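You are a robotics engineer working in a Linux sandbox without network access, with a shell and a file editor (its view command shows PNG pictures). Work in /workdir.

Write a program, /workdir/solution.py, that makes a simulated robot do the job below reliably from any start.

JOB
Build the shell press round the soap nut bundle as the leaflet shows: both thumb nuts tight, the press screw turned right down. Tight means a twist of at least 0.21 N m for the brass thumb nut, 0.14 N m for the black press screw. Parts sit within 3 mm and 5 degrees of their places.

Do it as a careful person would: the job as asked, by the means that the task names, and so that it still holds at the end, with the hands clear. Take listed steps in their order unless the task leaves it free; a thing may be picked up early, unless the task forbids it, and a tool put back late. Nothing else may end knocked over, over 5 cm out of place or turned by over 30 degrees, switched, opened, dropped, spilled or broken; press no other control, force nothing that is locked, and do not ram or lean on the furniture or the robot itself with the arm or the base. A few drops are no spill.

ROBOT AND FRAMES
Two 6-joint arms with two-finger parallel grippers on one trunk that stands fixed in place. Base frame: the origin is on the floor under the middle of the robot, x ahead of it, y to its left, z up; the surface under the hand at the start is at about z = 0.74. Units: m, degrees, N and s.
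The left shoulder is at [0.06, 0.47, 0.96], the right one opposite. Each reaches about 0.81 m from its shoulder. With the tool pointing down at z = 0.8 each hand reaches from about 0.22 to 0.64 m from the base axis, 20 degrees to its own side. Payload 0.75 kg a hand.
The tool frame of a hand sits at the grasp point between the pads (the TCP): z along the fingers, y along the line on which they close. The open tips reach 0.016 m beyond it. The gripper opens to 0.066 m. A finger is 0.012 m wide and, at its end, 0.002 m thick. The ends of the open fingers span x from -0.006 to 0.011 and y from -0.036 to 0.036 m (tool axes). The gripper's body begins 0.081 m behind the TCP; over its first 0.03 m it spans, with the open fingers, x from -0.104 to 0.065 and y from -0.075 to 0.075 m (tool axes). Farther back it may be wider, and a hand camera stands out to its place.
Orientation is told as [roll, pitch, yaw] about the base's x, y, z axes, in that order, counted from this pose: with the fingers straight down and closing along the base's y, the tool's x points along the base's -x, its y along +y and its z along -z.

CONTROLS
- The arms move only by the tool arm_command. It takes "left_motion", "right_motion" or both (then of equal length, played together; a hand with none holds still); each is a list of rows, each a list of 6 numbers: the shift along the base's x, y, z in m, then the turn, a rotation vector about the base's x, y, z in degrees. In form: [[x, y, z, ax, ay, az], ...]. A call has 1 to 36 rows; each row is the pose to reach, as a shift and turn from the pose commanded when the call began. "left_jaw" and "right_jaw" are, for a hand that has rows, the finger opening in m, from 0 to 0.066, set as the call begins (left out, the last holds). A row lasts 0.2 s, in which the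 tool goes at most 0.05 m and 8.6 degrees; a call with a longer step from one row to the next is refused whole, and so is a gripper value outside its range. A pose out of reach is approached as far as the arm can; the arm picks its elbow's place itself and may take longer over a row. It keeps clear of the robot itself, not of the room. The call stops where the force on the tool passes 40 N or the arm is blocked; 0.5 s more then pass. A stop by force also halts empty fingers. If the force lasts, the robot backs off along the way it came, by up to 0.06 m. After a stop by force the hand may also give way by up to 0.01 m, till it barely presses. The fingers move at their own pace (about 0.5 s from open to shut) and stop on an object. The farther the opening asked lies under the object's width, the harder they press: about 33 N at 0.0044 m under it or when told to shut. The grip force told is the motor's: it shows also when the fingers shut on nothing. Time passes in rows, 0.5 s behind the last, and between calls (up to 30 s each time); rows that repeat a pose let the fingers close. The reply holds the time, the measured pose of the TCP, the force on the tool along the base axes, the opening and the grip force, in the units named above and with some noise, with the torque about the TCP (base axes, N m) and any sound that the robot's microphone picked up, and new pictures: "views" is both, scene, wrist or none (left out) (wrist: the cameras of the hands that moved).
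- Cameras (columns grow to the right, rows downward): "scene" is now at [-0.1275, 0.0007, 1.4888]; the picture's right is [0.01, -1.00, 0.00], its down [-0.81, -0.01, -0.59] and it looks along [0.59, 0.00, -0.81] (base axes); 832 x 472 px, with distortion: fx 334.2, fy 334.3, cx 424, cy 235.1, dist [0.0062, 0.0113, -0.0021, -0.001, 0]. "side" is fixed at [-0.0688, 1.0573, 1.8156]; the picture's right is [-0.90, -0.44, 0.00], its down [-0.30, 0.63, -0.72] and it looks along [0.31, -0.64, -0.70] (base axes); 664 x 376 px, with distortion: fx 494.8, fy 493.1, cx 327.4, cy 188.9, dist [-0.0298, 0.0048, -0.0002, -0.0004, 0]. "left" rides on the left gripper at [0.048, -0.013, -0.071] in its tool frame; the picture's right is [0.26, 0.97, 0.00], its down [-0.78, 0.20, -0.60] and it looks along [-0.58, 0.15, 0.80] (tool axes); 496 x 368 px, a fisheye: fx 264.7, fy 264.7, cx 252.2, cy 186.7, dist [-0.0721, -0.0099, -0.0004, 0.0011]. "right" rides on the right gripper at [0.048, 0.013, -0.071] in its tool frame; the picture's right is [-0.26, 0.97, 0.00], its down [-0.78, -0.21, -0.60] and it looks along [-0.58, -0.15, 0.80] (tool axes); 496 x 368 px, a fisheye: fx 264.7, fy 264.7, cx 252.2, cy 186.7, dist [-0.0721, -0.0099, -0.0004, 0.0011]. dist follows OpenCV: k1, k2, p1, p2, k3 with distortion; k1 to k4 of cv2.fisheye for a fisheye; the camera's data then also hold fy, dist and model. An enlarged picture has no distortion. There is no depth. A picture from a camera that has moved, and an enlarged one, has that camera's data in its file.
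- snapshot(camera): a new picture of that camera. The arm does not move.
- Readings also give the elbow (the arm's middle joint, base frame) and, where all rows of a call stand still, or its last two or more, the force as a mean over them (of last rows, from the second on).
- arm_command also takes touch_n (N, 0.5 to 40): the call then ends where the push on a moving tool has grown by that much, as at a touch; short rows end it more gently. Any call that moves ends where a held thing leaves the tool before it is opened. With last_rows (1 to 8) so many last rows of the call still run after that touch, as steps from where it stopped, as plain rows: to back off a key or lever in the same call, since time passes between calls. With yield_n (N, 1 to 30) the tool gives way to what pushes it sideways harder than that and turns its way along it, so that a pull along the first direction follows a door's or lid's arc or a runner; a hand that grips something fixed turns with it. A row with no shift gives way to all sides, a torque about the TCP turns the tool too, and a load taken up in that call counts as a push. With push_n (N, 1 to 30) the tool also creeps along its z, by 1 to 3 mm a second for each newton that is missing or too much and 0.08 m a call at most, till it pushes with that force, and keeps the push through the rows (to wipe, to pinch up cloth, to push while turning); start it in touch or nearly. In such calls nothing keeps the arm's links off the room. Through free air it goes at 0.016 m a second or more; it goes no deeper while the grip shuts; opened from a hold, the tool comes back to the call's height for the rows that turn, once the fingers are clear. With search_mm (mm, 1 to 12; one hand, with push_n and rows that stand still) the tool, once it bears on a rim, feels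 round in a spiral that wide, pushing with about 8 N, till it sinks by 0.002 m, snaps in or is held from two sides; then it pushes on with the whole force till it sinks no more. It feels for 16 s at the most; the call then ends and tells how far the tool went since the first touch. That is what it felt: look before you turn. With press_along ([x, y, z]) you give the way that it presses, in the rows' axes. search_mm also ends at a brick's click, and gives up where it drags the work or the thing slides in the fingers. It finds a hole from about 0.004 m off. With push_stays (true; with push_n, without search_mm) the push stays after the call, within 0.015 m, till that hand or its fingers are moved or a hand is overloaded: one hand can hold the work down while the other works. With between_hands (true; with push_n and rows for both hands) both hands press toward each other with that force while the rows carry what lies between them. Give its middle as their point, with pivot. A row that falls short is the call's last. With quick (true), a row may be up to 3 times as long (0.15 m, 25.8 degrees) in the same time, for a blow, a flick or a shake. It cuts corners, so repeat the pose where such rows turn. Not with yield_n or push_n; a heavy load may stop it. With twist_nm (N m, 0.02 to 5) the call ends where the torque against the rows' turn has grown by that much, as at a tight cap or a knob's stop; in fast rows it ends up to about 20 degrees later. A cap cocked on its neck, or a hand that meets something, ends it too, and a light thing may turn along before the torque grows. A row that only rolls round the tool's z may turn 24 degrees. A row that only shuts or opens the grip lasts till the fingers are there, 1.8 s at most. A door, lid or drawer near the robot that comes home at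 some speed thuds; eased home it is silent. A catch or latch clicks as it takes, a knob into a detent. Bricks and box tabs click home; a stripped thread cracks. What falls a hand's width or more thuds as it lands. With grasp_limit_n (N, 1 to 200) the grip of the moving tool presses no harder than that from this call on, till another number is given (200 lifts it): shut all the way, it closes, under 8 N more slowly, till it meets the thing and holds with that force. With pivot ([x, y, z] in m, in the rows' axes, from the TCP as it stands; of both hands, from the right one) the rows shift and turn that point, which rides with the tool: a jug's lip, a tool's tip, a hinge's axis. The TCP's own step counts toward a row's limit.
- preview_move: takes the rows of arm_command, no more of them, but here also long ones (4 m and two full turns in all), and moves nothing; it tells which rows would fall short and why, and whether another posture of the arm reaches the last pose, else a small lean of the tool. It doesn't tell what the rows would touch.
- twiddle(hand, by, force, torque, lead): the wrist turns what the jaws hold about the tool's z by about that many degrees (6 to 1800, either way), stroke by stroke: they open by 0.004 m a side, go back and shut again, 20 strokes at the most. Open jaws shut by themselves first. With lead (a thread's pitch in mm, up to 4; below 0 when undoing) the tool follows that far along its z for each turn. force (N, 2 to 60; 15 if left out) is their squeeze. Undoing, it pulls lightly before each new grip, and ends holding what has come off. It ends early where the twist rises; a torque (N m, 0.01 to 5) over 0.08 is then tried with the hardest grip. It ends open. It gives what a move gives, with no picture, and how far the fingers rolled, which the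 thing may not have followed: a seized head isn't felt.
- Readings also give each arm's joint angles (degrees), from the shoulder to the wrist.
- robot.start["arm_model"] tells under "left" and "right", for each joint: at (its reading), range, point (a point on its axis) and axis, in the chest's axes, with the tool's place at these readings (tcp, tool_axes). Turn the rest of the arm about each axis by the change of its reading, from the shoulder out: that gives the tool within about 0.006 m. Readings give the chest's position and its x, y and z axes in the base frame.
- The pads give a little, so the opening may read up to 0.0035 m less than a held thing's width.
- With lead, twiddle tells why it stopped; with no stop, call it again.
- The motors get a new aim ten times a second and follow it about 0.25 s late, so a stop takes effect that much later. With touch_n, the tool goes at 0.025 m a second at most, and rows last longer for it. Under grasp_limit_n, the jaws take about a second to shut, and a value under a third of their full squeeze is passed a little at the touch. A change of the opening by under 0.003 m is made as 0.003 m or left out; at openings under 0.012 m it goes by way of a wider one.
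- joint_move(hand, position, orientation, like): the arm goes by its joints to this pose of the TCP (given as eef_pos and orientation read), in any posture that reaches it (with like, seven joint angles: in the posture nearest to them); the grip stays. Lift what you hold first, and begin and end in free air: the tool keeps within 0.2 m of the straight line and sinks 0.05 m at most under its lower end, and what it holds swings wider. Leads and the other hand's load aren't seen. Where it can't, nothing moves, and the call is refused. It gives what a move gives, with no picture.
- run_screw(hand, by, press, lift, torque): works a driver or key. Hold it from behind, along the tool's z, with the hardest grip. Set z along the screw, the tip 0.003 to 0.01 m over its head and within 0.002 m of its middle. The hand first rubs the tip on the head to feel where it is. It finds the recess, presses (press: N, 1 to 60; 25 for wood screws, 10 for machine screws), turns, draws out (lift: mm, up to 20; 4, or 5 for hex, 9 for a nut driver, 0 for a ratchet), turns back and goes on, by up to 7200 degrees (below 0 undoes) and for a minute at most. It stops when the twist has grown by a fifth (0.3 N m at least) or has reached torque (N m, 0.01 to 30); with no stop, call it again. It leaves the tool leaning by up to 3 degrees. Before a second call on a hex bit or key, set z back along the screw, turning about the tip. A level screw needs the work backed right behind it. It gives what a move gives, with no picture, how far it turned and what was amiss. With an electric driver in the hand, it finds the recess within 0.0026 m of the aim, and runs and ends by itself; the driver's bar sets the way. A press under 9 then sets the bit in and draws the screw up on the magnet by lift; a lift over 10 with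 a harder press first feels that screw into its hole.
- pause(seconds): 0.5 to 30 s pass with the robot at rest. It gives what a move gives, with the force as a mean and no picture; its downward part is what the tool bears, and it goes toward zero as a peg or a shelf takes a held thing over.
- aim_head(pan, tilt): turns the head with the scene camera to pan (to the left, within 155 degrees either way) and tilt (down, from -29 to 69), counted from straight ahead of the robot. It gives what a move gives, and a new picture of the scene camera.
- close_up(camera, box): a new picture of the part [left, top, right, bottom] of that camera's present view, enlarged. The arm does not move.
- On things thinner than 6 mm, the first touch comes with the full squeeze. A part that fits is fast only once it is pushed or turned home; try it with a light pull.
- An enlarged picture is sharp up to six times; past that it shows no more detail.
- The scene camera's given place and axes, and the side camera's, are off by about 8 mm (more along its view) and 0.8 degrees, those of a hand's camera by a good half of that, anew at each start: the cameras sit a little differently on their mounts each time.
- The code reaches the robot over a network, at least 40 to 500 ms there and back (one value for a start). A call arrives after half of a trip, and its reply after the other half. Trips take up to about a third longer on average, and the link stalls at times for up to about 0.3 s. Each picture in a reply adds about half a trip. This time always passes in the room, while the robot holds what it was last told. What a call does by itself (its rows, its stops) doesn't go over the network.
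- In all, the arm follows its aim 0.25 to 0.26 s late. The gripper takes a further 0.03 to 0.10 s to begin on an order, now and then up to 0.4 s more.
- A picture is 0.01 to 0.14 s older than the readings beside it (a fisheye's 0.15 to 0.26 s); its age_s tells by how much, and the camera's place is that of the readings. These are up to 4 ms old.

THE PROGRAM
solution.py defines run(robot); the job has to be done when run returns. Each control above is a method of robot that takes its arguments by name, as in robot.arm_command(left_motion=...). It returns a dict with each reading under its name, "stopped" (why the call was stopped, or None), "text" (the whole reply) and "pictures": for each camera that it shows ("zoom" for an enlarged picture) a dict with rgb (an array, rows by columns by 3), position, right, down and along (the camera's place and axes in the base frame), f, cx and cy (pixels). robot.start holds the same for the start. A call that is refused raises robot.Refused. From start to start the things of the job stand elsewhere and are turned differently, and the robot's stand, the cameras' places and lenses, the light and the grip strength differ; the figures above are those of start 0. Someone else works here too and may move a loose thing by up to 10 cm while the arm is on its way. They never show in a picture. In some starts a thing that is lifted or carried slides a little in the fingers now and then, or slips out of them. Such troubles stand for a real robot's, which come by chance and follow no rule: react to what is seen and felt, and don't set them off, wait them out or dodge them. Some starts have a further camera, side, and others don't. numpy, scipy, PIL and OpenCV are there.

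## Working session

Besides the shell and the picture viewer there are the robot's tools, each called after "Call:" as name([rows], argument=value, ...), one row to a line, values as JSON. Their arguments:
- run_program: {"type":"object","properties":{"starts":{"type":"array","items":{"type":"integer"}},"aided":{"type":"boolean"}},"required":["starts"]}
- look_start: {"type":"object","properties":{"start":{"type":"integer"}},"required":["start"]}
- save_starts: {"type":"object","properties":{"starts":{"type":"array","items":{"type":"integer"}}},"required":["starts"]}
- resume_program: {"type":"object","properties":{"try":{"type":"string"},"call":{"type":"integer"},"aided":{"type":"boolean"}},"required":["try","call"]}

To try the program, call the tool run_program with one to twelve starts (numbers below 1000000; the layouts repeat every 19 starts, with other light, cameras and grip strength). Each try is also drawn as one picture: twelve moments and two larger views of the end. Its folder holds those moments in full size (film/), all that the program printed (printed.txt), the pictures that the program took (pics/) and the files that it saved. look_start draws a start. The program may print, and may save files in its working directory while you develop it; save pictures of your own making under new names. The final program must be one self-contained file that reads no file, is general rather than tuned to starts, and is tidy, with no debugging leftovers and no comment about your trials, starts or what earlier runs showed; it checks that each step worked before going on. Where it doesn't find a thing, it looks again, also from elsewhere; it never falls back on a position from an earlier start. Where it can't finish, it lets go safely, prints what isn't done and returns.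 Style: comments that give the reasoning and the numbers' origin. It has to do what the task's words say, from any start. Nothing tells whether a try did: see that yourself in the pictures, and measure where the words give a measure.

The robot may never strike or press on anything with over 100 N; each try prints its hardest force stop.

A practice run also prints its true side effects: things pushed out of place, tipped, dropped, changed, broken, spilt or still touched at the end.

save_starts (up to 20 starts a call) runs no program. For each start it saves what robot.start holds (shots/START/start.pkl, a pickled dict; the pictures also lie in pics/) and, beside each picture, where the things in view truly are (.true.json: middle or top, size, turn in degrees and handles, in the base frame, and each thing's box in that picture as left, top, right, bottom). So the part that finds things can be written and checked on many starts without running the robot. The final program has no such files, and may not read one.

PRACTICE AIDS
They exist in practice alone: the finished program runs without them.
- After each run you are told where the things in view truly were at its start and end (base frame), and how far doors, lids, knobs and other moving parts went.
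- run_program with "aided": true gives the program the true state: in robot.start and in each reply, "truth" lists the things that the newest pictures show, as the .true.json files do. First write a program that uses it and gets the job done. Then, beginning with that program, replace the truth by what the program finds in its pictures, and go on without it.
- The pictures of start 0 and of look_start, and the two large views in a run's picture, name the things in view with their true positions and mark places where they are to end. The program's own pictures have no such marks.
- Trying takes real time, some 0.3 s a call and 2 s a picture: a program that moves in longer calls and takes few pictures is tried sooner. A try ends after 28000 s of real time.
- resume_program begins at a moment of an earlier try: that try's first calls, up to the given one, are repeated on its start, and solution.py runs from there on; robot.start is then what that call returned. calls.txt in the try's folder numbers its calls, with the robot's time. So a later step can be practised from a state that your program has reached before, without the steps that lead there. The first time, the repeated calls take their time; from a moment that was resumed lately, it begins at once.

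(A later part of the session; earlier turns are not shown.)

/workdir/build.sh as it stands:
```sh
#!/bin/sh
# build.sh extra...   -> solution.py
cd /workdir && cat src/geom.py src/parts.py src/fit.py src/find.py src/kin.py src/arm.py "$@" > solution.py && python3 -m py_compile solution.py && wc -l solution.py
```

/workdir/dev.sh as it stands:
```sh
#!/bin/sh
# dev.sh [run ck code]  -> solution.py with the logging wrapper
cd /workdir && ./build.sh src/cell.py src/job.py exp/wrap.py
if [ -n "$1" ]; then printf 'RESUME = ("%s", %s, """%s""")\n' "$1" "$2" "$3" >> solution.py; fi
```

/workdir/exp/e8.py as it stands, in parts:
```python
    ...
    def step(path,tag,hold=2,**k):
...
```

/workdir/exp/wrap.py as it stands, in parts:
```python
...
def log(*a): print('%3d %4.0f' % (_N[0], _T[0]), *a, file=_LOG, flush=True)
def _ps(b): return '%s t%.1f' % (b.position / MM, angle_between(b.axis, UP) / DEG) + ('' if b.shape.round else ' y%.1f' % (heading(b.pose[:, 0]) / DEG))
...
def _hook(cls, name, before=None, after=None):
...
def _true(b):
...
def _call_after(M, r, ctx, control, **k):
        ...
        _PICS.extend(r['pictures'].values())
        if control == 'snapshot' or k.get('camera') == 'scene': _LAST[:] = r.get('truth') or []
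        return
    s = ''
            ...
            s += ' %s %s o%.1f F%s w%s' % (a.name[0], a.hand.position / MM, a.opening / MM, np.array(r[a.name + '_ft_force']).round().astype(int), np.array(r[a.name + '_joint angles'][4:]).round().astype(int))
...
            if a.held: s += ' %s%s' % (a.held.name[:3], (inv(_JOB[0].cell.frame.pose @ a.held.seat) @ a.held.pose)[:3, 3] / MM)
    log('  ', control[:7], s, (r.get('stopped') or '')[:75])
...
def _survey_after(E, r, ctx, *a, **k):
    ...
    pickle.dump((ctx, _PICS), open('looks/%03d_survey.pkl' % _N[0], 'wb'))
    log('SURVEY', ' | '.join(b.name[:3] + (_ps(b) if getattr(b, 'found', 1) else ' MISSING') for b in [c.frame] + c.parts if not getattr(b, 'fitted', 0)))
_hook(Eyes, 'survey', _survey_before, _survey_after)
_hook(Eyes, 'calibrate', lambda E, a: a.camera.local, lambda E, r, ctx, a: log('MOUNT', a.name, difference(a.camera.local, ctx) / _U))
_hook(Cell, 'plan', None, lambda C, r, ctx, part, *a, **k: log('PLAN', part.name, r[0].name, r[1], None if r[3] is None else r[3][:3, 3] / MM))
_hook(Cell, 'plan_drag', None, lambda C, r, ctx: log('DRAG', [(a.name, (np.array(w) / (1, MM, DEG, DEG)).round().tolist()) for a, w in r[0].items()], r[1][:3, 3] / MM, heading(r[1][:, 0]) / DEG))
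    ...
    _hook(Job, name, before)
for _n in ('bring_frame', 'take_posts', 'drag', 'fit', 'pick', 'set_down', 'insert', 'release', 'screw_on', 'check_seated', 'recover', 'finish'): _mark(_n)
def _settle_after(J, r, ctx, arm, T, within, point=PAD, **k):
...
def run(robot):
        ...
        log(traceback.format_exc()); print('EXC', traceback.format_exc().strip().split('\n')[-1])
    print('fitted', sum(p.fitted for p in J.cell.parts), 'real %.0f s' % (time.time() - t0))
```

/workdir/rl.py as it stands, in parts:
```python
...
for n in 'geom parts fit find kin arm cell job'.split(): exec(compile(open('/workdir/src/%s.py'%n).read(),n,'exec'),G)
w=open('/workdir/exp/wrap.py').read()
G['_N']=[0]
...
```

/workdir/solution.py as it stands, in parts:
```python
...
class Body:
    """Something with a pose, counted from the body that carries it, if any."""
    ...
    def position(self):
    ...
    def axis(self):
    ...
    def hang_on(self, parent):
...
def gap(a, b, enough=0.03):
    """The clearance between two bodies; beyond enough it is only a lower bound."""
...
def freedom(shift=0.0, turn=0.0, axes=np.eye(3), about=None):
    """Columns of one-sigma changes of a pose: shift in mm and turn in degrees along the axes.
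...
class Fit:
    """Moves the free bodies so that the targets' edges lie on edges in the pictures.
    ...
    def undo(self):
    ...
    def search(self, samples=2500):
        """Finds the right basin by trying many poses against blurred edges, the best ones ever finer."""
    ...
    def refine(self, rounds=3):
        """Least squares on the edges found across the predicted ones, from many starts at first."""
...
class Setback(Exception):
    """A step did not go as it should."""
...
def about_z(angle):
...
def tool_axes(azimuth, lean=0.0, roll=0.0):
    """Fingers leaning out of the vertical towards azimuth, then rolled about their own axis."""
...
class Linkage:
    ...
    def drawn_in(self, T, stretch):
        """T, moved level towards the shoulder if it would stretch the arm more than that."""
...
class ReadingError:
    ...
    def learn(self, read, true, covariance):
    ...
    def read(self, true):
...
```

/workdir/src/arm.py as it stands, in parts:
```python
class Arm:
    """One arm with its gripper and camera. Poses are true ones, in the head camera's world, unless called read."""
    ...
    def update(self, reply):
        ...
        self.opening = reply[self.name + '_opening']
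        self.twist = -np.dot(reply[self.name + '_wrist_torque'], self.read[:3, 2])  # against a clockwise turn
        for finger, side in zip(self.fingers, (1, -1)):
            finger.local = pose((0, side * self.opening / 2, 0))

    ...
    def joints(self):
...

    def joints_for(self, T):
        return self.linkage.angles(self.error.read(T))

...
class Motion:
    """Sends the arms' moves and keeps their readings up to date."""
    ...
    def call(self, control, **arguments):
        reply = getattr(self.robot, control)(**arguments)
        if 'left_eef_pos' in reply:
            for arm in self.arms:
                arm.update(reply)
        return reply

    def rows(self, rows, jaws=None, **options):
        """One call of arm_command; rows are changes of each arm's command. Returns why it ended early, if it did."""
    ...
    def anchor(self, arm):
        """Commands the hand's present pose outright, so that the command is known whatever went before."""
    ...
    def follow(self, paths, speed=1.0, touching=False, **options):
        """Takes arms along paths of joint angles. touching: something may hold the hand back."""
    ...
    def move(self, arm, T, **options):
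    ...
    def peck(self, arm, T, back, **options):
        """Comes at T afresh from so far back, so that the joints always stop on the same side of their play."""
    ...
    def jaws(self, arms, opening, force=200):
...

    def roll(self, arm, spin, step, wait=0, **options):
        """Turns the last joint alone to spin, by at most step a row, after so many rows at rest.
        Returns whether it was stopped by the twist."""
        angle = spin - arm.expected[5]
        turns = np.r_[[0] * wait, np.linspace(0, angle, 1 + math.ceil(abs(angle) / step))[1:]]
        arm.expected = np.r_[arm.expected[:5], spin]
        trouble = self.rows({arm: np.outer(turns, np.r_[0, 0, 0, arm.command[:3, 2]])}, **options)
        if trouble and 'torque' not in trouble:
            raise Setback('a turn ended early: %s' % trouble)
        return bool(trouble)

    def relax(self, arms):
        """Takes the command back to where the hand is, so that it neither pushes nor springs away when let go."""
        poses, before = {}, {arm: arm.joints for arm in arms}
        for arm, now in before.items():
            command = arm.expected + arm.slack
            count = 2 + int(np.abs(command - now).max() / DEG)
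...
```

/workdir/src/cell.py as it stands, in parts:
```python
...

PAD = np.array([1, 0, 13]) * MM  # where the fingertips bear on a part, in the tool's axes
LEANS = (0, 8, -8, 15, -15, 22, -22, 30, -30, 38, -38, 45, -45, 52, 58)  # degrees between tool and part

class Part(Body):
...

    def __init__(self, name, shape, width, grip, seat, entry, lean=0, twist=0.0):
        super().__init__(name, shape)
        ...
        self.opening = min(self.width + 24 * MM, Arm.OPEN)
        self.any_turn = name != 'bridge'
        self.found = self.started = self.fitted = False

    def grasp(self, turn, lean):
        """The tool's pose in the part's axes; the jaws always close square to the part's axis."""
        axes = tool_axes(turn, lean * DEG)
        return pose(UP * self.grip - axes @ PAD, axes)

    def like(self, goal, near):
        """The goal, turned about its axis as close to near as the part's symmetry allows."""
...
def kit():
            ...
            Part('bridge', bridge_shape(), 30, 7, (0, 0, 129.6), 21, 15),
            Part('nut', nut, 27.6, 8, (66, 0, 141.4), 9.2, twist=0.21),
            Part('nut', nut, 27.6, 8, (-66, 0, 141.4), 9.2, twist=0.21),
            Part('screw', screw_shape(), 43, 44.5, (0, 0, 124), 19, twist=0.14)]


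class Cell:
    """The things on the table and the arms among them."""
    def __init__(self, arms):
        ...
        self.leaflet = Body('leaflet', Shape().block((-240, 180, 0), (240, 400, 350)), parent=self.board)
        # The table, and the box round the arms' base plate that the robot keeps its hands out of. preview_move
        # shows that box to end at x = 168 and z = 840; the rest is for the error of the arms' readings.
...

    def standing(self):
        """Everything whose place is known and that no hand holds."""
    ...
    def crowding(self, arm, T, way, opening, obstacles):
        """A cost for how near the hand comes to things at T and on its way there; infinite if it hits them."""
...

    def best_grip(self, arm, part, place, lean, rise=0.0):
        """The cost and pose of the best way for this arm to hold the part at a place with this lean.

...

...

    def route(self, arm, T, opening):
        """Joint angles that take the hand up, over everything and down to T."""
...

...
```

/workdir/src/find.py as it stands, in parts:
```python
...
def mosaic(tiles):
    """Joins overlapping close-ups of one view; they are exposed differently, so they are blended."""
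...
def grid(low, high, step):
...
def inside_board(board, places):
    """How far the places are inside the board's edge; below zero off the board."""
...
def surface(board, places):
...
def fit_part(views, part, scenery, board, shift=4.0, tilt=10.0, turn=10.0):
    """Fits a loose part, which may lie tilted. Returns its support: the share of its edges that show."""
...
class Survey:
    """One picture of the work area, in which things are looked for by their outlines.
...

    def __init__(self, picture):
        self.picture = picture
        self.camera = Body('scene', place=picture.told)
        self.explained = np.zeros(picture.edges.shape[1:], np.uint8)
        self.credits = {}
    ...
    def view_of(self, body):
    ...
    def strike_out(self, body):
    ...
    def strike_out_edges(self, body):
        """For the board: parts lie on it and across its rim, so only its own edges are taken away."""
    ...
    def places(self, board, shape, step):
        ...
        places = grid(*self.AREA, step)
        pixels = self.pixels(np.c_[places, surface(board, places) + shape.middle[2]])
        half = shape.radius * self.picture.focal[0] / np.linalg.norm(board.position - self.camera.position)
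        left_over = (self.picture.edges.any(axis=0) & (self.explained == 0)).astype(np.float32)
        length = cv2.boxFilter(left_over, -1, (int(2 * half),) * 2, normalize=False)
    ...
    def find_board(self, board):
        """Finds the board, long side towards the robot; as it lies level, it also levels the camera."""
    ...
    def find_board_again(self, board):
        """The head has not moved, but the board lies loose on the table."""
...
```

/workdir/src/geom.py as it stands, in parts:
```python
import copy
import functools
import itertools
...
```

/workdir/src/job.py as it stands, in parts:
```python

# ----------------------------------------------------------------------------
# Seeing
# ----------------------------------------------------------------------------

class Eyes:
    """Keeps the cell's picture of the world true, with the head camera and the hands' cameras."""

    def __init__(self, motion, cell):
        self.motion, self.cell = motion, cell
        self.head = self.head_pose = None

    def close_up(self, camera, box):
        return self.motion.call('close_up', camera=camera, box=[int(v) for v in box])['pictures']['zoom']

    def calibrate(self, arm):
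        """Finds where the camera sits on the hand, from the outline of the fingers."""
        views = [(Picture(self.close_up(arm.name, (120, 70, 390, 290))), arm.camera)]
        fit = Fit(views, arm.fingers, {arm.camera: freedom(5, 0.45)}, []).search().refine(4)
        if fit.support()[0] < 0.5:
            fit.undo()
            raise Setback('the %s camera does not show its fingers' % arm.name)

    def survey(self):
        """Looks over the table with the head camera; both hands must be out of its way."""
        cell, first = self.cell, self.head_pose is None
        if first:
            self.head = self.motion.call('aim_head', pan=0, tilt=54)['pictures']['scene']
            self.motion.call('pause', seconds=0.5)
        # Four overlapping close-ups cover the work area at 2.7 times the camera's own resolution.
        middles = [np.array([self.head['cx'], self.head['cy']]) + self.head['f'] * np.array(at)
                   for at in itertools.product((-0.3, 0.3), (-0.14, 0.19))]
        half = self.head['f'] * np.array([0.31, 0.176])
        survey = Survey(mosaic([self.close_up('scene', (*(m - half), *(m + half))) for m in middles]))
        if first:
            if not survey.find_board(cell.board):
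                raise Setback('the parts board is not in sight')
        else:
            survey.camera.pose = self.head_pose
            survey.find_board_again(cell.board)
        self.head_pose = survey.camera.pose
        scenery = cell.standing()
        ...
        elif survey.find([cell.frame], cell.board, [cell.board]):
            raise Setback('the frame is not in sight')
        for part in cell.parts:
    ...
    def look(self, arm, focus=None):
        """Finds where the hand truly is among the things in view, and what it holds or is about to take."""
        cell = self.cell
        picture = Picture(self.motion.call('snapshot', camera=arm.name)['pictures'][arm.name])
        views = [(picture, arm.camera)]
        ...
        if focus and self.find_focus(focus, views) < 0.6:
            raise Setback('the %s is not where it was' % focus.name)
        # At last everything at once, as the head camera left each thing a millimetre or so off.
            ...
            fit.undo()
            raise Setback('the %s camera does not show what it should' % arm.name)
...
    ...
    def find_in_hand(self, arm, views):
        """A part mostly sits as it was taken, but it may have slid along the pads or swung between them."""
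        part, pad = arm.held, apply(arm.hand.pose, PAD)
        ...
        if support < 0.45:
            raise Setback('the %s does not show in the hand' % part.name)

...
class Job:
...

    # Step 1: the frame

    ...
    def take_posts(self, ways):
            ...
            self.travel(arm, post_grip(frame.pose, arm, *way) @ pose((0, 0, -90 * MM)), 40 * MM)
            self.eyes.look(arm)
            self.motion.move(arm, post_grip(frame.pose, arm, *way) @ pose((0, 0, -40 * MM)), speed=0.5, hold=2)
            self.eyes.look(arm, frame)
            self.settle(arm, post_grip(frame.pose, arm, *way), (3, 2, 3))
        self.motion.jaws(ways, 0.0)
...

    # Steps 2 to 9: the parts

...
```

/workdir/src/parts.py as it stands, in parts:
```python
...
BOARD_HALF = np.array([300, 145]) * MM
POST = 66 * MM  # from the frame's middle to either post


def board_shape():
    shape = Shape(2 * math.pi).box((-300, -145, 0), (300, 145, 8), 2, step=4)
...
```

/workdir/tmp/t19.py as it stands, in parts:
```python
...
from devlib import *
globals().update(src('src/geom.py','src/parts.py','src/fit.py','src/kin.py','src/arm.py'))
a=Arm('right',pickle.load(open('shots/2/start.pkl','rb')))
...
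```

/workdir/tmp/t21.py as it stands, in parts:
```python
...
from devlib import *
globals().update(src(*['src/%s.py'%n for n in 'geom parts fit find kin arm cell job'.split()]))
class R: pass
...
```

View /workdir/runs/029_start0/film.png

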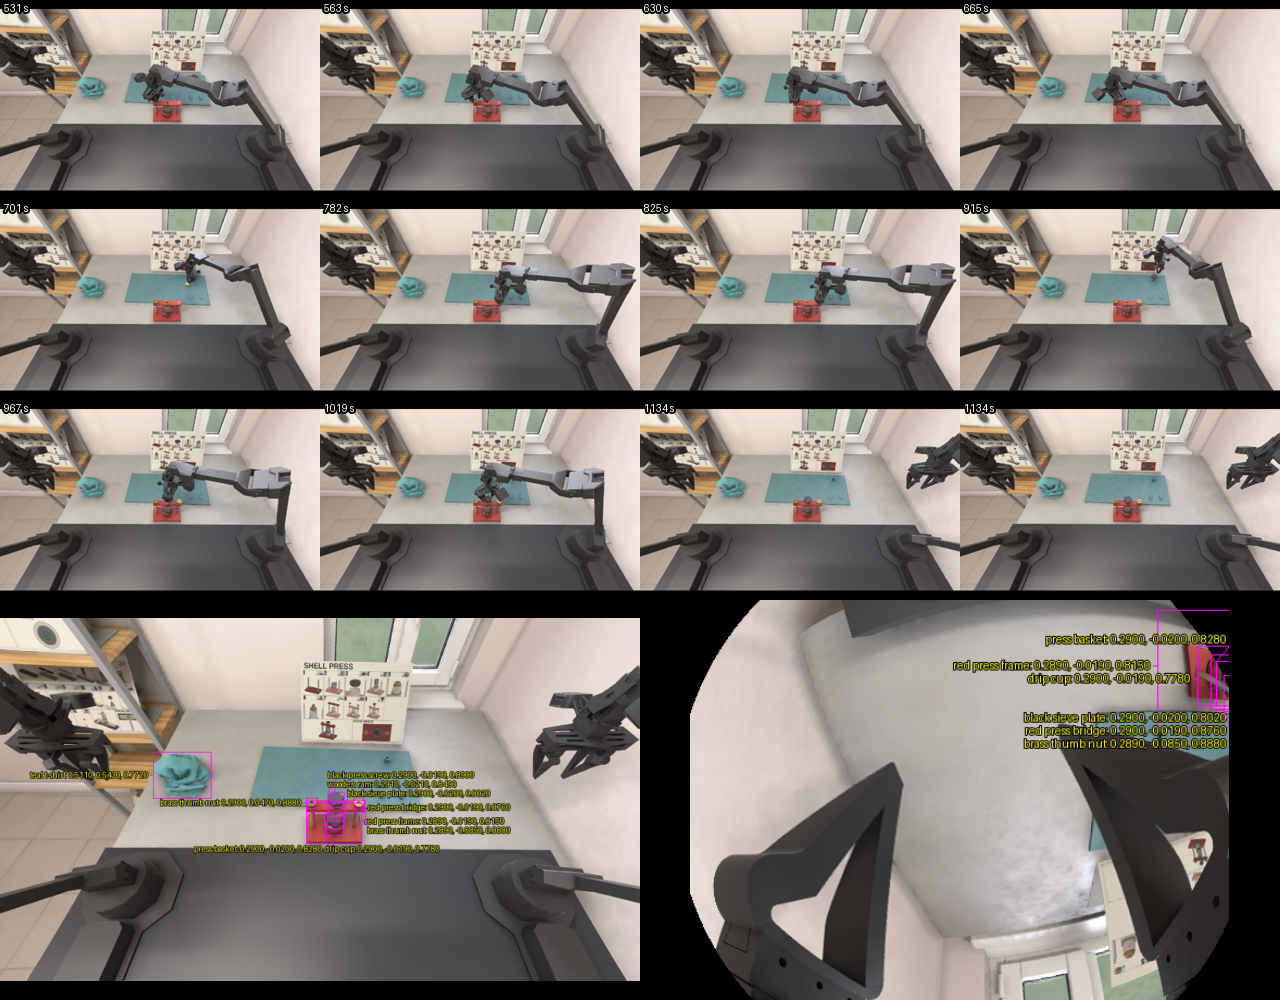

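```bash
cd /workdir
cp -r src tmp/src_029
python3 - <<'EOF'
# ---- arm.py
p='src/arm.py'; s=open(p).read()
s=s.replace("""        reply = getattr(self.robot, control)(**arguments)
        if 'left_eef_pos' in reply:""","""        try:
            reply = getattr(self.robot, control)(**arguments)
        except self.robot.Refused as refusal:
            raise Setback('the robot refused %s: %s' % (control, refusal))
        if 'left_eef_pos' in reply:""")
a=s.index("    def roll(self"); b=s.index("    def relax(self")
s=s[:a]+'''    def roll(self, arm, spin, step, wait=0, **options):
        """Turns the last joint alone to spin, by at most step a row, after so many rows at rest.
        Returns whether it was stopped by the twist."""
        spins = np.linspace(arm.expected[5], spin, 1 + math.ceil(abs(spin - arm.expected[5]) / step))
        spins = np.r_[[spins[0]] * wait, spins[1:]]
        for piece in np.array_split(spins, math.ceil(len(spins) / 36)):
            turns = np.outer(piece - arm.expected[5], np.r_[0, 0, 0, arm.command[:3, 2]])
            arm.expected = np.r_[arm.expected[:5], piece[-1]]
            trouble = self.rows({arm: turns}, **options)
            if trouble and 'torque' in trouble:
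                return True
            if trouble:
                raise Setback('a turn ended early: %s' % trouble)
        return False

'''+s[b:]
s=s.replace("""        self.twist = -np.dot(reply[self.name + '_wrist_torque'], self.read[:3, 2])  # against a clockwise turn
""","")
open(p,'w').write(s)
p='exp/wrap.py'; s=open(p).read()
s=s.replace("""            if 'twist_nm' in k or k.get('grasp_limit_n', 200) < 200 or abs(a.twist) > .08: s += ' tw%.2f g%.0f lag%.1f' % (a.twist, r[a.name + '_grip_force'], wrap(a.expected[5] - a.joints[5]) / DEG)
""","""            if 'twist_nm' in k: s += ' tw%.2f g%.0f' % (-np.dot(r[a.name + '_wrist_torque'], a.read[:3, 2]), r[a.name + '_grip_force'])
""")
s=s.replace("'recover', 'finish')","'recover', 'finish', 'tighten', 'seek')")
open(p,'w').write(s)

# ---- find.py
p='src/find.py'; s=open(p).read()
s=s.replace('''    def __init__(self, picture):
        self.picture = picture
        self.camera = Body('scene', place=picture.told)
''','''    def __init__(self, picture, camera=None):
        self.picture = picture
        self.camera = camera or Body('scene', place=picture.told)
''')
s=s.replace("""        half = shape.radius * self.picture.focal[0] / np.linalg.norm(board.position - self.camera.position)
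""","""        half = shape.radius * self.picture.focal[0] / ((TABLE - self.camera.position[2]) / self.camera.axis[2])
""")
s=s.replace("""        pixels = self.pixels(np.c_[places, surface(board, places) + shape.middle[2]])
""","""        middles = np.c_[places, surface(board, places) + shape.middle[2]]
        places, pixels = (a[self.picture.shows(apply(inv(self.camera.pose), middles))] for a in (places, self.pixels(middles)))
""")
open(p,'w').write(s)

# ---- cell.py
p='src/cell.py'; s=open(p).read()
s=s.replace("lean=0, twist=0.0","lean, twist=0.0")
s=s.replace("9.2, twist=0.21)","9.2, 22, twist=0.21)").replace("(0, 0, 124), 19, twist=0.14)","(0, 0, 125.5), 17.5, 22, twist=0.14)")
s=s.replace("""        # The table, and the box""","""        self.stands = Body('stands', Shape().block((161, -103, 8), (239, -67, 18)).tube(0, 10, 8, 30, (200, 80)), parent=self.board)
        # The table, and the box""")
a=s.index("    def best_grip(self"); b=s.index("    def route(self")
s=s[:a]+'''    def best_grip(self, arm, part, place, grasp, rise=0.0):
        """The cost and pose of the best way for an arm to hold the part at a place: the grasp, at any turn
        about the part's axis. With a rise the part is lowered that far; otherwise the hand comes along its fingers."""
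        offers = []
        for turn in np.arange(0, 360, 10 if part.any_turn else 180) * DEG:
            T = place @ pose(axes=about_z(turn)) @ grasp
            way = UP * rise if rise else -T[:3, 2] * 50 * MM
            strain = arm.strain(T) if T[2, 2] < -0.35 else math.inf
            if strain < math.inf:
                offers.append((max(strain, arm.strain(shifted(T, way))), T, way))
        best, obstacles = (math.inf, None), self.obstacles(but=part)
        for strain, T, way in sorted(offers, key=lambda offer: offer[0]):
            if strain >= best[0]:
                break
            cost = strain + self.crowding(arm, T, way, part.opening, obstacles)
            if cost < best[0]:
                best = cost, T
        return best[0] + (angle_between(grasp[:3, 2], -UP) / (20 * DEG)) ** 2, best[1]

    def seat(self, part, above=0.0):
        return shifted(self.frame.pose @ part.seat, UP * above)

    def fitting_grip(self, arm, part, grasp):
        return self.best_grip(arm, part, self.seat(part, part.let_go), grasp, part.entry - part.let_go + 10 * MM)

    def free_places(self, part):
        """Flat places where the part can stand clear of everything else, the roomiest and nearest first."""
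        middle, others = self.board.position, self.obstacles(but=part) + [self.stands]
        offers = []
        for xy in grid((0.26, middle[1] - 0.28), (middle[0] + 0.06, middle[1] + 0.28), 35 * MM):
            for axes in [np.eye(3)] if part.any_turn else [about_z(a * DEG) for a in (0, 45, 90, 135)]:
                trial = Body('trial', part.shape, pose((*xy, surface(self.board, xy)), axes))
                inside = inside_board(self.board, apply(trial.pose, part.shape.skin))
                astride = inside.min() < 8 * MM and inside.max() > -8 * MM
                room = 0 if astride else min(gap(trial, other, 0.06) for other in others)
                if room > 25 * MM:
                    offers.append((np.linalg.norm(xy - (0.36, 0)) / 0.15 - min(room, 0.06) / 0.02, trial.pose))
        return [T for _, T in sorted(offers, key=lambda offer: offer[0])]

    def plan(self, part):
        """How to move the part next: arm, lean, the hand's pose at the part, the part's next place (None for
        its seat) and the hand's pose there. If no one grip serves both ends, it is set down in between."""
        ways = list(itertools.product(self.arms, LEANS))
        fits = {(arm, lean): self.fitting_grip(arm, part, part.grasp(lean)) for arm, lean in ways if abs(lean) <= part.lean}
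        fits = {way: grip for way, grip in fits.items() if grip[0] < math.inf}

        def grips_at(place):
            return functools.cache(lambda arm, lean: self.best_grip(arm, part, place, part.grasp(lean)))

        pick = grips_at(part.pose)
        offers = [(pick(*way)[0] + cost, *way, pick(*way)[1], None, T) for way, (cost, T) in fits.items()
                  if pick(*way)[0] < math.inf]
        if fits and not offers:
            picks = sorted((way for way in ways if pick(*way)[0] < math.inf), key=lambda way: pick(*way)[0])[:6]
            for place in self.free_places(part) if picks else []:
                at = grips_at(place)
                onward = min((at(*way)[0] + cost for way, (cost, _) in fits.items() if abs(way[1]) < 10), default=math.inf)
                if onward < math.inf:
                    offers += [(pick(*way)[0] + at(*way)[0] + onward, *way, pick(*way)[1], place, at(*way)[1])
                               for way in picks if at(*way)[0] < math.inf]
                if len({id(offer[4]) for offer in offers}) >= 6:
                    break
        if not offers:
            raise Setback('no arm can bring the %s to its place' % part.name)
        return min(offers, key=lambda offer: offer[0])[1:]

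    def plan_put_aside(self, arm):
        """A place for the held part, and the hand's pose there."""
        for place in self.free_places(arm.held):
            cost, T = self.best_grip(arm, arm.held, place, inv(arm.held.local))
            if cost < math.inf:
                return place, T
        raise Setback('there is no room to put the %s down' % arm.held.name)

    def plan_screwing(self, part):
        """The arm that stands best upright over a threaded part, and its hand's pose."""
        offers = [(*self.best_grip(arm, part, self.seat(part, part.let_go), part.grasp(0)), arm) for arm in self.arms]
        cost, T, arm = min(offers, key=lambda offer: offer[0])
        if cost == math.inf:
            raise Setback('no arm can turn the %s' % part.name)
        return arm, T

'''+s[b:]
s=s.replace('''    def grasp(self, turn, lean):
        """The tool's pose in the part's axes; the jaws always close square to the part's axis."""
        axes = tool_axes(turn, lean * DEG)
''','''    def grasp(self, lean):
        """The tool's pose in the part's axes; the jaws always close square to the part's axis."""
        axes = tool_axes(0, lean * DEG)
''')
s=s.replace("""        self.any_turn = name != 'bridge'
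""","""        self.any_turn = name != 'bridge'
        # How far above its seat it is let go. The fingers do not fit into the basket with the bundle, and
        # a threaded part only goes on as far as the start of its thread.
        self.let_go = {'bundle': 37, 'nut': 7.5, 'screw': 11.5}.get(name, 0) * MM
""")
open(p,'w').write(s)
EOF
cat > src/eyes.py <<'EOF'


# ----------------------------------------------------------------------------
# Seeing
# ----------------------------------------------------------------------------

class Eyes:
    """Keeps the cell's picture of the world true, with the head camera and the hands' cameras."""

    def __init__(self, motion, cell):
        self.motion, self.cell = motion, cell
        self.head = self.head_pose = None

    def close_up(self, camera, box):
        return self.motion.call('close_up', camera=camera, box=[int(v) for v in box])['pictures']['zoom']

    def calibrate(self, arm):
        """Finds where the camera sits on the hand, from the outline of the fingers."""
        views = [(Picture(self.close_up(arm.name, (120, 70, 390, 290))), arm.camera)]
        fit = Fit(views, arm.fingers, {arm.camera: freedom(5, 0.45)}, []).search().refine(4)
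        if fit.support()[0] < 0.5:
            fit.undo()
            raise Setback('the %s camera does not show its fingers' % arm.name)

    def survey(self):
        """Looks over the table with the head camera; both hands must be out of its way."""
        cell, first = self.cell, self.head_pose is None
        if first:
            self.head = self.motion.call('aim_head', pan=0, tilt=54)['pictures']['scene']
            self.motion.call('pause', seconds=0.5)
        # Four overlapping close-ups cover the work area at 2.7 times the camera's own resolution.
        middles = [np.array([self.head['cx'], self.head['cy']]) + self.head['f'] * np.array(at)
                   for at in itertools.product((-0.3, 0.3), (-0.14, 0.19))]
        half = self.head['f'] * np.array([0.31, 0.176])
        survey = Survey(mosaic([self.close_up('scene', (*(m - half), *(m + half))) for m in middles]))
        if first:
            if not survey.find_board(cell.board):
                raise Setback('the parts board is not in sight')
        else:
            survey.camera.pose = self.head_pose
            survey.find_board_again(cell.board)
        self.head_pose = survey.camera.pose
        scenery = cell.standing()
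        if not first and fit_part(survey.view_of(cell.frame), cell.frame, scenery, cell.board, 6, 2, 4) > 0.6:
            survey.strike_out(cell.frame)
        elif survey.find([cell.frame], cell.board, [cell.board]):
            raise Setback('the frame is not in sight')
        for part in scenery[2:]:
            if not part.started:
                part.hang_on(None)
                part.found = fit_part(survey.view_of(part), part, scenery, cell.board, 3, 6, 10) > 0.75
        self.find_the_rest(survey)

    def survey_from(self, arm):
        """Looks for the missing parts with a hand's camera, in the part of its picture above the fingers."""
        self.look(arm)
        survey = Survey(Picture(self.close_up(arm.name, (50, 20, 450, 250))), arm.camera)
        survey.strike_out_edges(self.cell.board)
        survey.strike_out(self.cell.frame)
        self.find_the_rest(survey)

    def find_the_rest(self, survey):
        known = self.cell.standing()
        for part in known[2:]:
            survey.strike_out(part)
        wanted = [part for part in self.cell.parts if not part.found]
        missing = survey.find(wanted, self.cell.board, known)
        for part in wanted:
            part.found = part not in missing

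    def look(self, arm, focus=None):
        """Finds where the hand truly is among the things in view, and what it holds or is about to take."""
        cell = self.cell
        picture = Picture(self.motion.call('snapshot', camera=arm.name)['pictures'][arm.name])
        views = [(picture, arm.camera)]
        landmarks, doubt = cell.standing(), arm.error.doubt(arm.read)
        Fit(views, landmarks, {arm.hand: doubt}, cell.scenery()).search().refine()
        subject = focus or arm.held
        if subject:
            middle = apply(inv(arm.camera.pose), subject.middle)
            half = np.clip(1.2 * subject.shape.radius / np.linalg.norm(middle) * picture.focal[0], 60, 130)
            centre = np.clip(picture.project(middle), half, picture.size - half)
            views.append((Picture(self.close_up(arm.name, (*(centre - half), *(centre + half)))), arm.camera))
        if arm.held:
            self.find_in_hand(arm, views)
        if focus:
            self.find_focus(focus, views)
        # At last everything at once, as the head camera left each thing a millimetre or so off.
        free = {arm.hand: doubt}
        for body in landmarks[1:]:
            if body.parent is None:
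                free[body] = freedom((1, 1, 0.3), (0, 0, 0 if body.shape.round else 0.7))
            elif body.shape.round:
                free[body] = freedom((0.4, 0.4, 0.3))
        fit = Fit(views, landmarks, free, cell.scenery())
        fit.covariance *= 0.3 ** 2
        if fit.refine().support()[0] < 0.45:
            fit.undo()
            raise Setback('the %s camera does not show what it should' % arm.name)
        arm.error.learn(arm.read, arm.hand.pose, doubt @ np.linalg.inv(fit.information[:6, :6]) @ doubt.T)
        return views

    def find_focus(self, body, views):
        before, scenery = body.local, self.cell.scenery()
        if body.parent is None:
            support = fit_part(views[-1:], body, scenery, self.cell.board, 4, 2 if body is self.cell.frame else 8, 6)
        else:
            spin = {'bridge': 1, 'screw': 20}.get(body.name, 0)
            free = freedom((1.5, 1.5, 2), (3, 3, spin), body.pose[:3, :3], body.middle - body.position)
            support = Fit(views[-1:], [body], {body: free}, scenery).search().refine().support()[0]
        if support < 0.6:
            body.local, body.started = before, False
            raise Setback('the %s is not where it was' % body.name)

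    def find_in_hand(self, arm, views):
        """A part mostly sits as it was taken, but it may have slid along the pads or swung between them."""
        part, pad = arm.held, apply(arm.hand.pose, PAD)
        offers, before = [(0.45, None)], part.local
        for loose in (1, 3, 6):
            part.local = before
            free = freedom((1.2 * loose, 0.7, 1.2 * loose), (1.5, 2.5 * loose, 1.5), arm.hand.pose[:3, :3], pad - part.position)
            fit = Fit(views[-1:], [part], {part: free}, self.cell.scenery()).search().refine()
            offers.append((fit.support()[0] - 0.015 * loose, part.local))
            if offers[-1][0] > 0.8:
                break
        best = max(offers, key=lambda offer: offer[0])[1]
        part.local = before if best is None else best
        if best is None:
            raise Setback('the %s does not show in the hand' % part.name)
EOF
python3 - <<'EOF'
old=open('/workdir/src/job.py').read()
drag=old[old.index("    # Step 1: the frame"):old.index("    # Steps 2 to 9")]
drag=drag.replace("""            self.eyes.look(arm)
            self.motion.move(arm, post_grip""","""            self.eyes.look(arm, frame)
            self.motion.move(arm, post_grip""")
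new='''

# ----------------------------------------------------------------------------
# The job
# ----------------------------------------------------------------------------

SPIN = 160 * DEG  # a stroke on a thread runs from -SPIN to SPIN; the last joint ends at 180 degrees


class Job:
    """The steps of the leaflet."""

    def __init__(self, robot):
        self.motion = Motion(robot)
        self.arms = self.motion.arms
        self.cell = Cell(self.arms)
        self.eyes = Eyes(self.motion, self.cell)

    # Moving about

    @staticmethod
    def rest_pose(arm):
        """In front of the shoulder, out of the head camera's view of the table."""
        return pose((0.25, -0.5 * arm.side, 1.05), DOWN)

    def at_rest(self, arm):
        return np.linalg.norm(arm.hand.position - self.rest_pose(arm)[:3, 3]) < 0.05

    def park(self, arms):
        for arm in arms:
            if not self.at_rest(arm):
                self.travel(arm, self.rest_pose(arm))

    def make_way_for(self, arm):
        self.park([other for other in self.arms if other is not arm])

    def travel(self, arm, T, opening=None):
        path = self.cell.route(arm, T, max(arm.opening, opening or 0))
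        self.motion.follow({arm: path}, speed=0.7 if arm.held else 1.0, jaws=opening, hold=2)
        self.check_hold(arm)

    def shift(self, arm, way):
        """A short straight move that gives way towards the shoulder where the arm's reach ends."""
        self.motion.move(arm, arm.linkage.drawn_in(shifted(arm.hand.pose, way), 0.985), speed=0.3, hold=2)

    def settle(self, arm, T, within, point=PAD, tries=5):
        """Brings a point of the hand to its place at T; within is the miss allowed along each tool axis in mm."""
        self.motion.move(arm, T, speed=0.3, hold=1)
        for number in range(tries):
            if arm.miss(T, within, point) < 1 + 0.15 * number:
                break
            self.motion.peck(arm, T, -T[:3, 2] * 5 * MM)

    @staticmethod
    def check_hold(arm):
        if arm.held and not arm.grips(arm.held):
            part = arm.let_go()
            part.found = False
            raise Setback('the %s is not in the %s hand' % (part.name, arm.name))

    def prepare(self):
        for arm in self.arms:
            self.motion.anchor(arm)
        self.motion.follow({arm: [arm.joints_for(self.rest_pose(arm))] for arm in self.arms}, jaws=45 * MM, hold=3)
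        for arm in self.arms:
            self.eyes.calibrate(arm)
        self.eyes.survey()

'''+drag+'''    # Steps 2 to 9: taking the parts and putting them in

    def seek(self, part):
        """Looks for a missing part from each side of the table, with the hands' cameras."""
        for arm, y, turn in ((arm, *view) for view in ((-0.15, 0), (-0.15, 50), (-0.35, 0), (-0.4, 70)) for arm in self.arms):
            if part.found:
                return
            self.make_way_for(arm)
            self.travel(arm, pose((0.26, arm.side * y, 1.02), tool_axes(arm.side * turn * DEG)), Arm.OPEN)
            with contextlib.suppress(Setback):
                self.eyes.survey_from(arm)
        if not part.found:
            raise Setback('the %s is nowhere in sight' % part.name)

    def pick(self, arm, part, lean, T):
        grasp = part.grasp(lean)
        planned = T @ inv(grasp)

        def grip(back=0.0):
            return part.like(part.pose, planned) @ grasp @ pose((0, 0, -back))

        # How far back the fingertips are level with the nearest point of the part, but for the bridge's far ends.
        clear = TIP - apply(inv(grasp), part.shape.skin[np.abs(part.shape.skin[:, 0]) < 35 * MM])[:, 2].min()
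        self.make_way_for(arm)
        self.travel(arm, grip(clear + 36 * MM), part.opening)
        self.eyes.look(arm, part)
        self.motion.move(arm, grip(clear + 3 * MM), speed=0.4, hold=2)
        self.eyes.look(arm, part)
        spare = (part.opening - part.width) / 2 / MM
        if arm.miss(grip(clear), (5, spare / 3, 10)) > 1:
            self.settle(arm, grip(clear), (3, spare / 3, 4))
        self.settle(arm, grip(), (1.6, 2, 1.5))
        self.motion.jaws([arm], 0.0)
        arm.take(part)
        self.check_hold(arm)
        self.shift(arm, UP * 35 * MM)
        self.check_hold(arm)

    @staticmethod
    def hand_for(arm, place, planned):
        """The hand's pose, turned as planned, that brings the held part to the place."""
        part = arm.held
        return part.like(place, planned @ part.local) @ inv(part.local)

    def set_down(self, arm, place, planned):
        self.travel(arm, shifted(self.hand_for(arm, place, planned), UP * 25 * MM))
        with contextlib.suppress(Setback):  # the soft arm also finds the table unseen
            self.eyes.look(arm)
        self.settle(arm, shifted(self.hand_for(arm, place, planned), UP * 6 * MM), (3, 3, 3))
        self.motion.move(arm, shifted(self.hand_for(arm, place, planned), -UP * 3 * MM), speed=0.1, touching=True, hold=1)
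        self.eyes.look(arm, self.release(arm))

    def release(self, arm):
        self.check_hold(arm)
        self.motion.relax([arm])
        part = arm.let_go()
        self.open_and_leave(arm, part)
        return part

    def open_and_leave(self, arm, part):
        self.motion.jaws([arm], part.width + 14 * MM)
        self.shift(arm, -arm.hand.axis * (part.top - part.grip + 25 * MM))

    def off_seat(self, part):
        """The part's offset from its seat: sideways, upwards, and the tilt."""
        off = inv(self.cell.seat(part)) @ part.pose
        return np.linalg.norm(off[:2, 3]), off[2, 3], angle_between(off[:3, 2], UP)

    def insert(self, arm, planned):
        """Brings the held part over its seat and into its mate, trying again where it lands on the rim."""
        cell, part = self.cell, arm.held

        def at(height, aside=(0, 0)):
            return self.hand_for(arm, shifted(cell.seat(part), np.r_[aside, height]), planned)

        self.travel(arm, at(part.entry + 14 * MM))
        self.eyes.look(arm)
        if angle_between(at(0)[:3, 2], planned[:3, 2]) > 5 * DEG:  # it has swung in the fingers
            cost, planned = cell.fitting_grip(arm, part, inv(part.local))
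            if cost == math.inf:
                raise Setback('the %s sits too crooked in the hand' % part.name)
            self.travel(arm, at(part.entry + 14 * MM))
            self.eyes.look(arm)
        for number in range(10):
            # From the fourth try on, the aim goes round by the golden angle.
            aside = np.zeros(2) if number < 3 else 1.1 * MM * np.array([math.cos(2.4 * number), math.sin(2.4 * number)])
            self.settle(arm, at(part.entry + 4 * MM, aside), (0.9, 0.9, 2.5), part.local[:3, 3], tries=3)
            if number % 3 == 0:
                self.eyes.look(arm)
                if arm.miss(at(part.entry + 3 * MM, aside), (0.9, 0.9, 4), part.local[:3, 3]) > 1:
                    self.settle(arm, at(part.entry + 3 * MM, aside), (0.9, 0.9, 2.5), part.local[:3, 3], tries=3)
            self.motion.move(arm, at(max(part.entry - 8 * MM, part.let_go - 5 * MM), aside), speed=0.1, touching=True, hold=1)
            self.check_hold(arm)
            sideways, height, _ = self.off_seat(part)
            if part.name == 'nut':  # it sinks only 1.5 mm onto its stud, but cannot stay on top if this well centred
                if height < part.entry - 1.2 * MM or height < part.entry + 0.5 * MM and sideways < 1.1 * MM:
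                    return
            elif height < part.entry - 3 * MM:
                if part.entry - part.let_go > 7 * MM:
                    push = 0 if part.name == 'bundle' else 4 * MM
                    self.motion.move(arm, at(part.let_go - push), speed=0.15, touching=True, hold=1)
                if self.off_seat(part)[1] < part.let_go + 3 * MM:
                    return
        raise Setback('the %s does not go into its place' % part.name)

    def check_seated(self, arm, part, above=0.0):
        part.hang_on(self.cell.frame)
        if part.name == 'bundle':  # it has fallen the last of the way
            part.local = part.seat
        self.eyes.look(arm, part)
        sideways, height, tilt = self.off_seat(part)
        part.started = math.hypot(sideways, height - above) < 2.8 * MM and tilt < 4 * DEG
        if not part.started:
            raise Setback('the %s does not sit right' % part.name)

    def bring(self, part):
        if not part.found:
            self.seek(part)
        for _ in range(4):
            arm, lean, T, place, planned = self.cell.plan(part)
            self.pick(arm, part, lean, T)
            if place is None:
                self.insert(arm, planned)
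                return self.check_seated(arm, self.release(arm), part.let_go if part.twist else 0)
            self.set_down(arm, place, planned)
        raise Setback('the %s does not come to hand' % part.name)

    # Steps 8 and 9: the threads

    def take_hold(self, arm, part, spin, force):
        """Opens, turns the hand to spin, and takes the part where it has got to on its thread."""
        self.motion.roll(arm, spin, 23 * DEG, wait=3, jaws=part.width + 16 * MM)
        self.eyes.look(arm, part)
        grasp = part.grasp(0)
        T = part.like(pose(part.position), arm.hand.pose @ inv(grasp)) @ grasp
        if arm.miss(T, (1.5, 2.5, 2.5)) > 1:
            self.settle(arm, T, (1.5, 2.5, 2.5))
        self.motion.jaws([arm], 0.0, force)
        if not arm.grips(part):
            raise Setback('the hand has missed the %s' % part.name)

    def run_down(self, arm, part):
        """Turns the part, stroke by stroke, till it bears. The grip is light, so that the pads slip first there."""
        heights = []
        for _ in range(20):
            self.take_hold(arm, part, -SPIN, 15)
            heights.append(self.off_seat(part)[1])
            near = heights[-1] < 3 * MM
            # Three strokes make 3.3 mm on the nuts' thread and 4.7 mm on the screw's.
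            if len(heights) > 3 and heights[-4] - heights[-1] < 1.2 * MM and not near:
                part.started = False
                raise Setback('the %s does not take its thread' % part.name)
            # A stop comes 0.25 s late, so the strokes are slower where the seat may come.
            stopped = self.motion.roll(arm, SPIN, (9 if near else 16) * DEG, twist_nm=0.1)
            self.motion.relax([arm])
            if stopped and near:
                return
        raise Setback('the %s does not come to bear' % part.name)

    def tighten(self, arm, part):
        """Twists with 45 % more than is asked. It takes some 20 degrees; in a longer turn that slips,
        the hand would roll off the part."""
        for _ in range(3):
            self.take_hold(arm, part, min(arm.expected[5], 100 * DEG), 200)
            stopped = self.motion.roll(arm, arm.expected[5] + 32 * DEG, 1.5 * DEG, twist_nm=1.45 * part.twist)
            self.motion.relax([arm])
            if stopped:
                return
        raise Setback('the %s does not get tight' % part.name)

    def screw_on(self, part):
        arm, T = self.cell.plan_screwing(part)
        self.make_way_for(arm)
        self.travel(arm, shifted(T, UP * 25 * MM), part.width + 16 * MM)
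        self.run_down(arm, part)
        self.tighten(arm, part)
        self.open_and_leave(arm, part)
        self.check_seated(arm, part)
        self.motion.anchor(arm)

    # The whole

    def fit(self, part):
        self.bring_frame()
        if not part.started:
            self.bring(part)
        if part.twist:
            self.screw_on(part)
        part.fitted = True

    def withdraw(self, arm):
        """Takes a hand away from whatever it was at; only a loose part that it holds comes along."""
        with contextlib.suppress(Setback):
            self.check_hold(arm)
        self.motion.relax([arm])
        if not arm.held:
            self.motion.jaws([arm], arm.opening + 16 * MM)
        self.shift(arm, (UP if arm.held else -arm.hand.axis) * 55 * MM)
        self.motion.anchor(arm)

    def recover(self):
        """Empties the hands and looks afresh at where everything is."""
        for arm in self.arms:
            if not self.at_rest(arm):
                self.withdraw(arm)
        self.park(self.arms)
        self.eyes.survey()
        for arm in self.arms:
            if arm.held:
                self.set_down(arm, *self.cell.plan_put_aside(arm))

    def persist(self, step, recover):
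        """Does a step; after a setback, recovers and tries again."""
        for attempt in range(8, -1, -1):
            try:
                if attempt < 8:
                    recover()
                return step()
            except Setback:
                if not attempt:
                    raise

    def run(self):
        try:
            self.persist(self.prepare, lambda: None)
            self.persist(self.bring_frame, self.recover)
            for part in self.cell.parts:
                self.persist(functools.partial(self.fit, part), self.recover)
        except Setback as setback:
            left = ', '.join(part.name for part in self.cell.parts if not part.fitted)
            print('The press is not finished: %s. Still to fit: %s.' % (setback, left))
            with contextlib.suppress(Setback):
                self.recover()
        with contextlib.suppress(Setback):
            self.persist(lambda: self.park(self.arms), self.recover)


def run(robot):
    Job(robot).run()
'''
open('/workdir/src/job.py','w').write(new)
p='/workdir/src/arm.py'; s=open(p).read()
s=s.replace('''    def joints_for(self, T):''','''    def take(self, part):
        self.held, part.started = part, False
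        part.hang_on(self.hand)

    def let_go(self):
        part, self.held = self.held, None
        part.hang_on(None)
        return part

    def grips(self, part):
        """Whether the jaws are as far apart as on this part; the pads give by up to 3.5 mm."""
        return -7 * MM < self.opening - part.width < 5 * MM

    def miss(self, T, within, point=PAD):
        """How far a point of the hand is from its place at T, in units of within: mm along each tool axis."""
        return np.linalg.norm((apply(self.hand.pose, point) - apply(T, point)) @ T[:3, :3] / MM / within)

    def joints_for(self, T):''')
open(p,'w').write(s)
p='/workdir/src/cell.py'; s=open(p).read()
s=s.replace("PAD = np.array([1, 0, 13]) * MM  # where the fingertips bear on a part, in the tool's axes\n","")
open(p,'w').write(s)
p='/workdir/src/parts.py'; s=open(p).read()
s=s.replace("POST = 66 * MM  # from the frame's middle to either post\n","POST = 66 * MM  # from the frame's middle to either post\nTIP = 16 * MM  # how far the fingers reach beyond the TCP\nPAD = np.array([1, 0, 13]) * MM  # where they bear on a part, in the tool's axes\n")
open(p,'w').write(s)
p='/workdir/src/geom.py'; s=open(p).read()
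s=s.replace("import copy\n","import contextlib\nimport copy\n")
open(p,'w').write(s)
EOF
sed -i 's#src/cell.py src/job.py#src/cell.py src/eyes.py src/job.py#' dev.sh
sed -i "s/kin arm cell job'/kin arm cell eyes job'/" rl.py tmp/t21.py
grep -n "\.grasp(\|release_place\|let_go_of\|\.height(" src/*.py exp/wrap.py; ./dev.sh; python3 -m pyflakes solution.py 2>/dev/null | head; OMP_NUM_THREADS=1 timeout 550 python3 tmp/t21.py 0 3 8 13 18
```

```text
src/cell.py:138:        fits = {(arm, lean): self.fitting_grip(arm, part, part.grasp(lean)) for arm, lean in ways if abs(lean) <= part.lean}
src/cell.py:142:            return functools.cache(lambda arm, lean: self.best_grip(arm, part, place, part.grasp(lean)))
src/cell.py:171:        offers = [(*self.best_grip(arm, part, self.seat(part, part.let_go), part.grasp(0)), arm) for arm in self.arms]
src/job.py:154:        grasp = part.grasp(lean)
src/job.py:272:        grasp = part.grasp(0)
2154 solution.py
0 l-1 h82 l37 a-12 r+1 h82 l24 a0 goal [1, 1, 1, 1, 1, 1, 1, 1] 2s | y-40 | cup l15>(0.44,0.04) l0 8s | sie l8 3s | bas l0 1s | bun l0 2s | ram l0 3s | bri r0 0s | nut r0 2s | nut r0 2s | scr r8 1s
3 l-1 h70 l37 a-12 r+1 h82 l30 a12 goal [1, 1, 1, 1, 1, 1, 1, 0] 2s | y-40 | cup r38>(0.44,-0.06) r0 10s | sie l8 3s | bas l15 1s | bun l0 2s | ram l0 3s | bri r0 0s | nut r0 1s | nut r0 2s | scr r8 1s
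8 l+1 h70 l55 a-12 r-1 h82 l30 a12 goal [1, 0, 1, 1, 1, 1, 1, 0] 1s | y-40 | cup l22>(0.44,0.06) l0 10s | sie l8 3s | bas l0 1s | bun l0 3s | ram l22>(0.44,0.06) l0 7s | bri r0 0s | nut r0 2s | nut r0 2s | scr r15 1s
13 l-1 h70 l45 a-12 r+1 h82 l30 a12 goal [1, 1, 1, 0, 0, 1, 1, 0] 1s | y-40 | cup l-22>(0.33,0.16) l0 10s | sie l8 3s | bas l0 1s | bun l0 2s | ram l0 3s | bri r0 0s | nut r8 1s | nut r0 2s | scr r15 1s
18 l-1 h82 l37 a-12 r+1 h82 l24 a0 goal [1, 1, 1, 1, 1, 1, 1, 1] 2s | y-40 | cup r-22>(0.44,-0.09) r0 9s | sie l8 3s | bas l22 1s | bun l0 2s | ram l0 3s | bri r0 0s | nut r0 2s | nut r0 2s | scr r0 1s
```

```bash
cd /workdir && python3 - <<'EOF'
p='src/eyes.py'; s=open(p).read()
s=s.replace("""            if not part.started:
                part.hang_on(None)
                part.found = fit_part(survey.view_of(part), part, scenery, cell.board, 3, 6, 10) > 0.75
""","""            if not part.fitted:
                part.found = fit_part(survey.view_of(part), part, scenery, cell.board, 3, 6, 10) > (0.55 if part.started else 0.75)
                part.started &= part.found
                part.hang_on(cell.frame if part.started else None)
""")
s=s.replace("body.local, body.started = before, False","body.local = before")
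open(p,'w').write(s)
p='exp/wrap.py'; s=open(p).read()
s=s.replace("""    log('SURVEY', ' | '.join(b.name[:3] + (_ps(b) if getattr(b, 'found', 1) else ' MISSING') for b in [c.frame] + c.parts if not getattr(b, 'fitted', 0)))
""","""    log('SURVEY', ' | '.join(b.name[:3] + (_ps(b) if getattr(b, 'found', 1) else ' MISSING' + _true(b)) for b in [c.frame] + c.parts if not getattr(b, 'fitted', 0)))
    log('  TRUTH', ' | '.join(b.name[:3] + _true(b)[5:] for b in [c.frame] + c.parts if not getattr(b, 'fitted', 0)))
""")
s=s.replace("""        if control == 'snapshot' or k.get('camera') == 'scene': _LAST[:] = r.get('truth') or []
""","""        if control == 'snapshot' or len(_PICS) == 1: _LAST.clear()
        _LAST.extend(t for t in r.get('truth') or [] if t not in _LAST)
""")
s=s.replace("""    print('fitted', sum(p.fitted for p in J.cell.parts), 'real %.0f s' % (time.time() - t0))""","""    log('END fitted', sum(p.fitted for p in J.cell.parts), 'real %.0f s' % (time.time() - t0), 'cpu %.0f' % time.process_time())
    print('fitted', sum(p.fitted for p in J.cell.parts), 'real %.0f s' % (time.time() - t0))""")
s=s.replace("_hook(Cell, 'plan', None","_hook(Cell, 'route'); _hook(Motion, 'send'); _hook(Motion, 'roll'); _hook(Job, 'bring'); _hook(Cell, 'plan_put_aside')\n_hook(Cell, 'plan', None")
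s=s.replace("for _n in ('bring_frame', 'take_posts'","for _n in ('take_posts'")
open(p,'w').write(s)
EOF
./dev.sh; cat > sum.sh <<'EOF'
#!/bin/sh
# sum.sh runprefix : plan lines, setbacks and end of each log
for d in /workdir/runs/$1*; do echo "## $(basename $d)"; grep -E 'SETBACK|END|Error|TEXT' $d/log.txt | sed 's/  */ /g; s/!! SETBACK in //' | cut -c1-${2:-150} | head -${3:-12}; done
EOF
chmod +x sum.sh
```

```text
2159 solution.py
```

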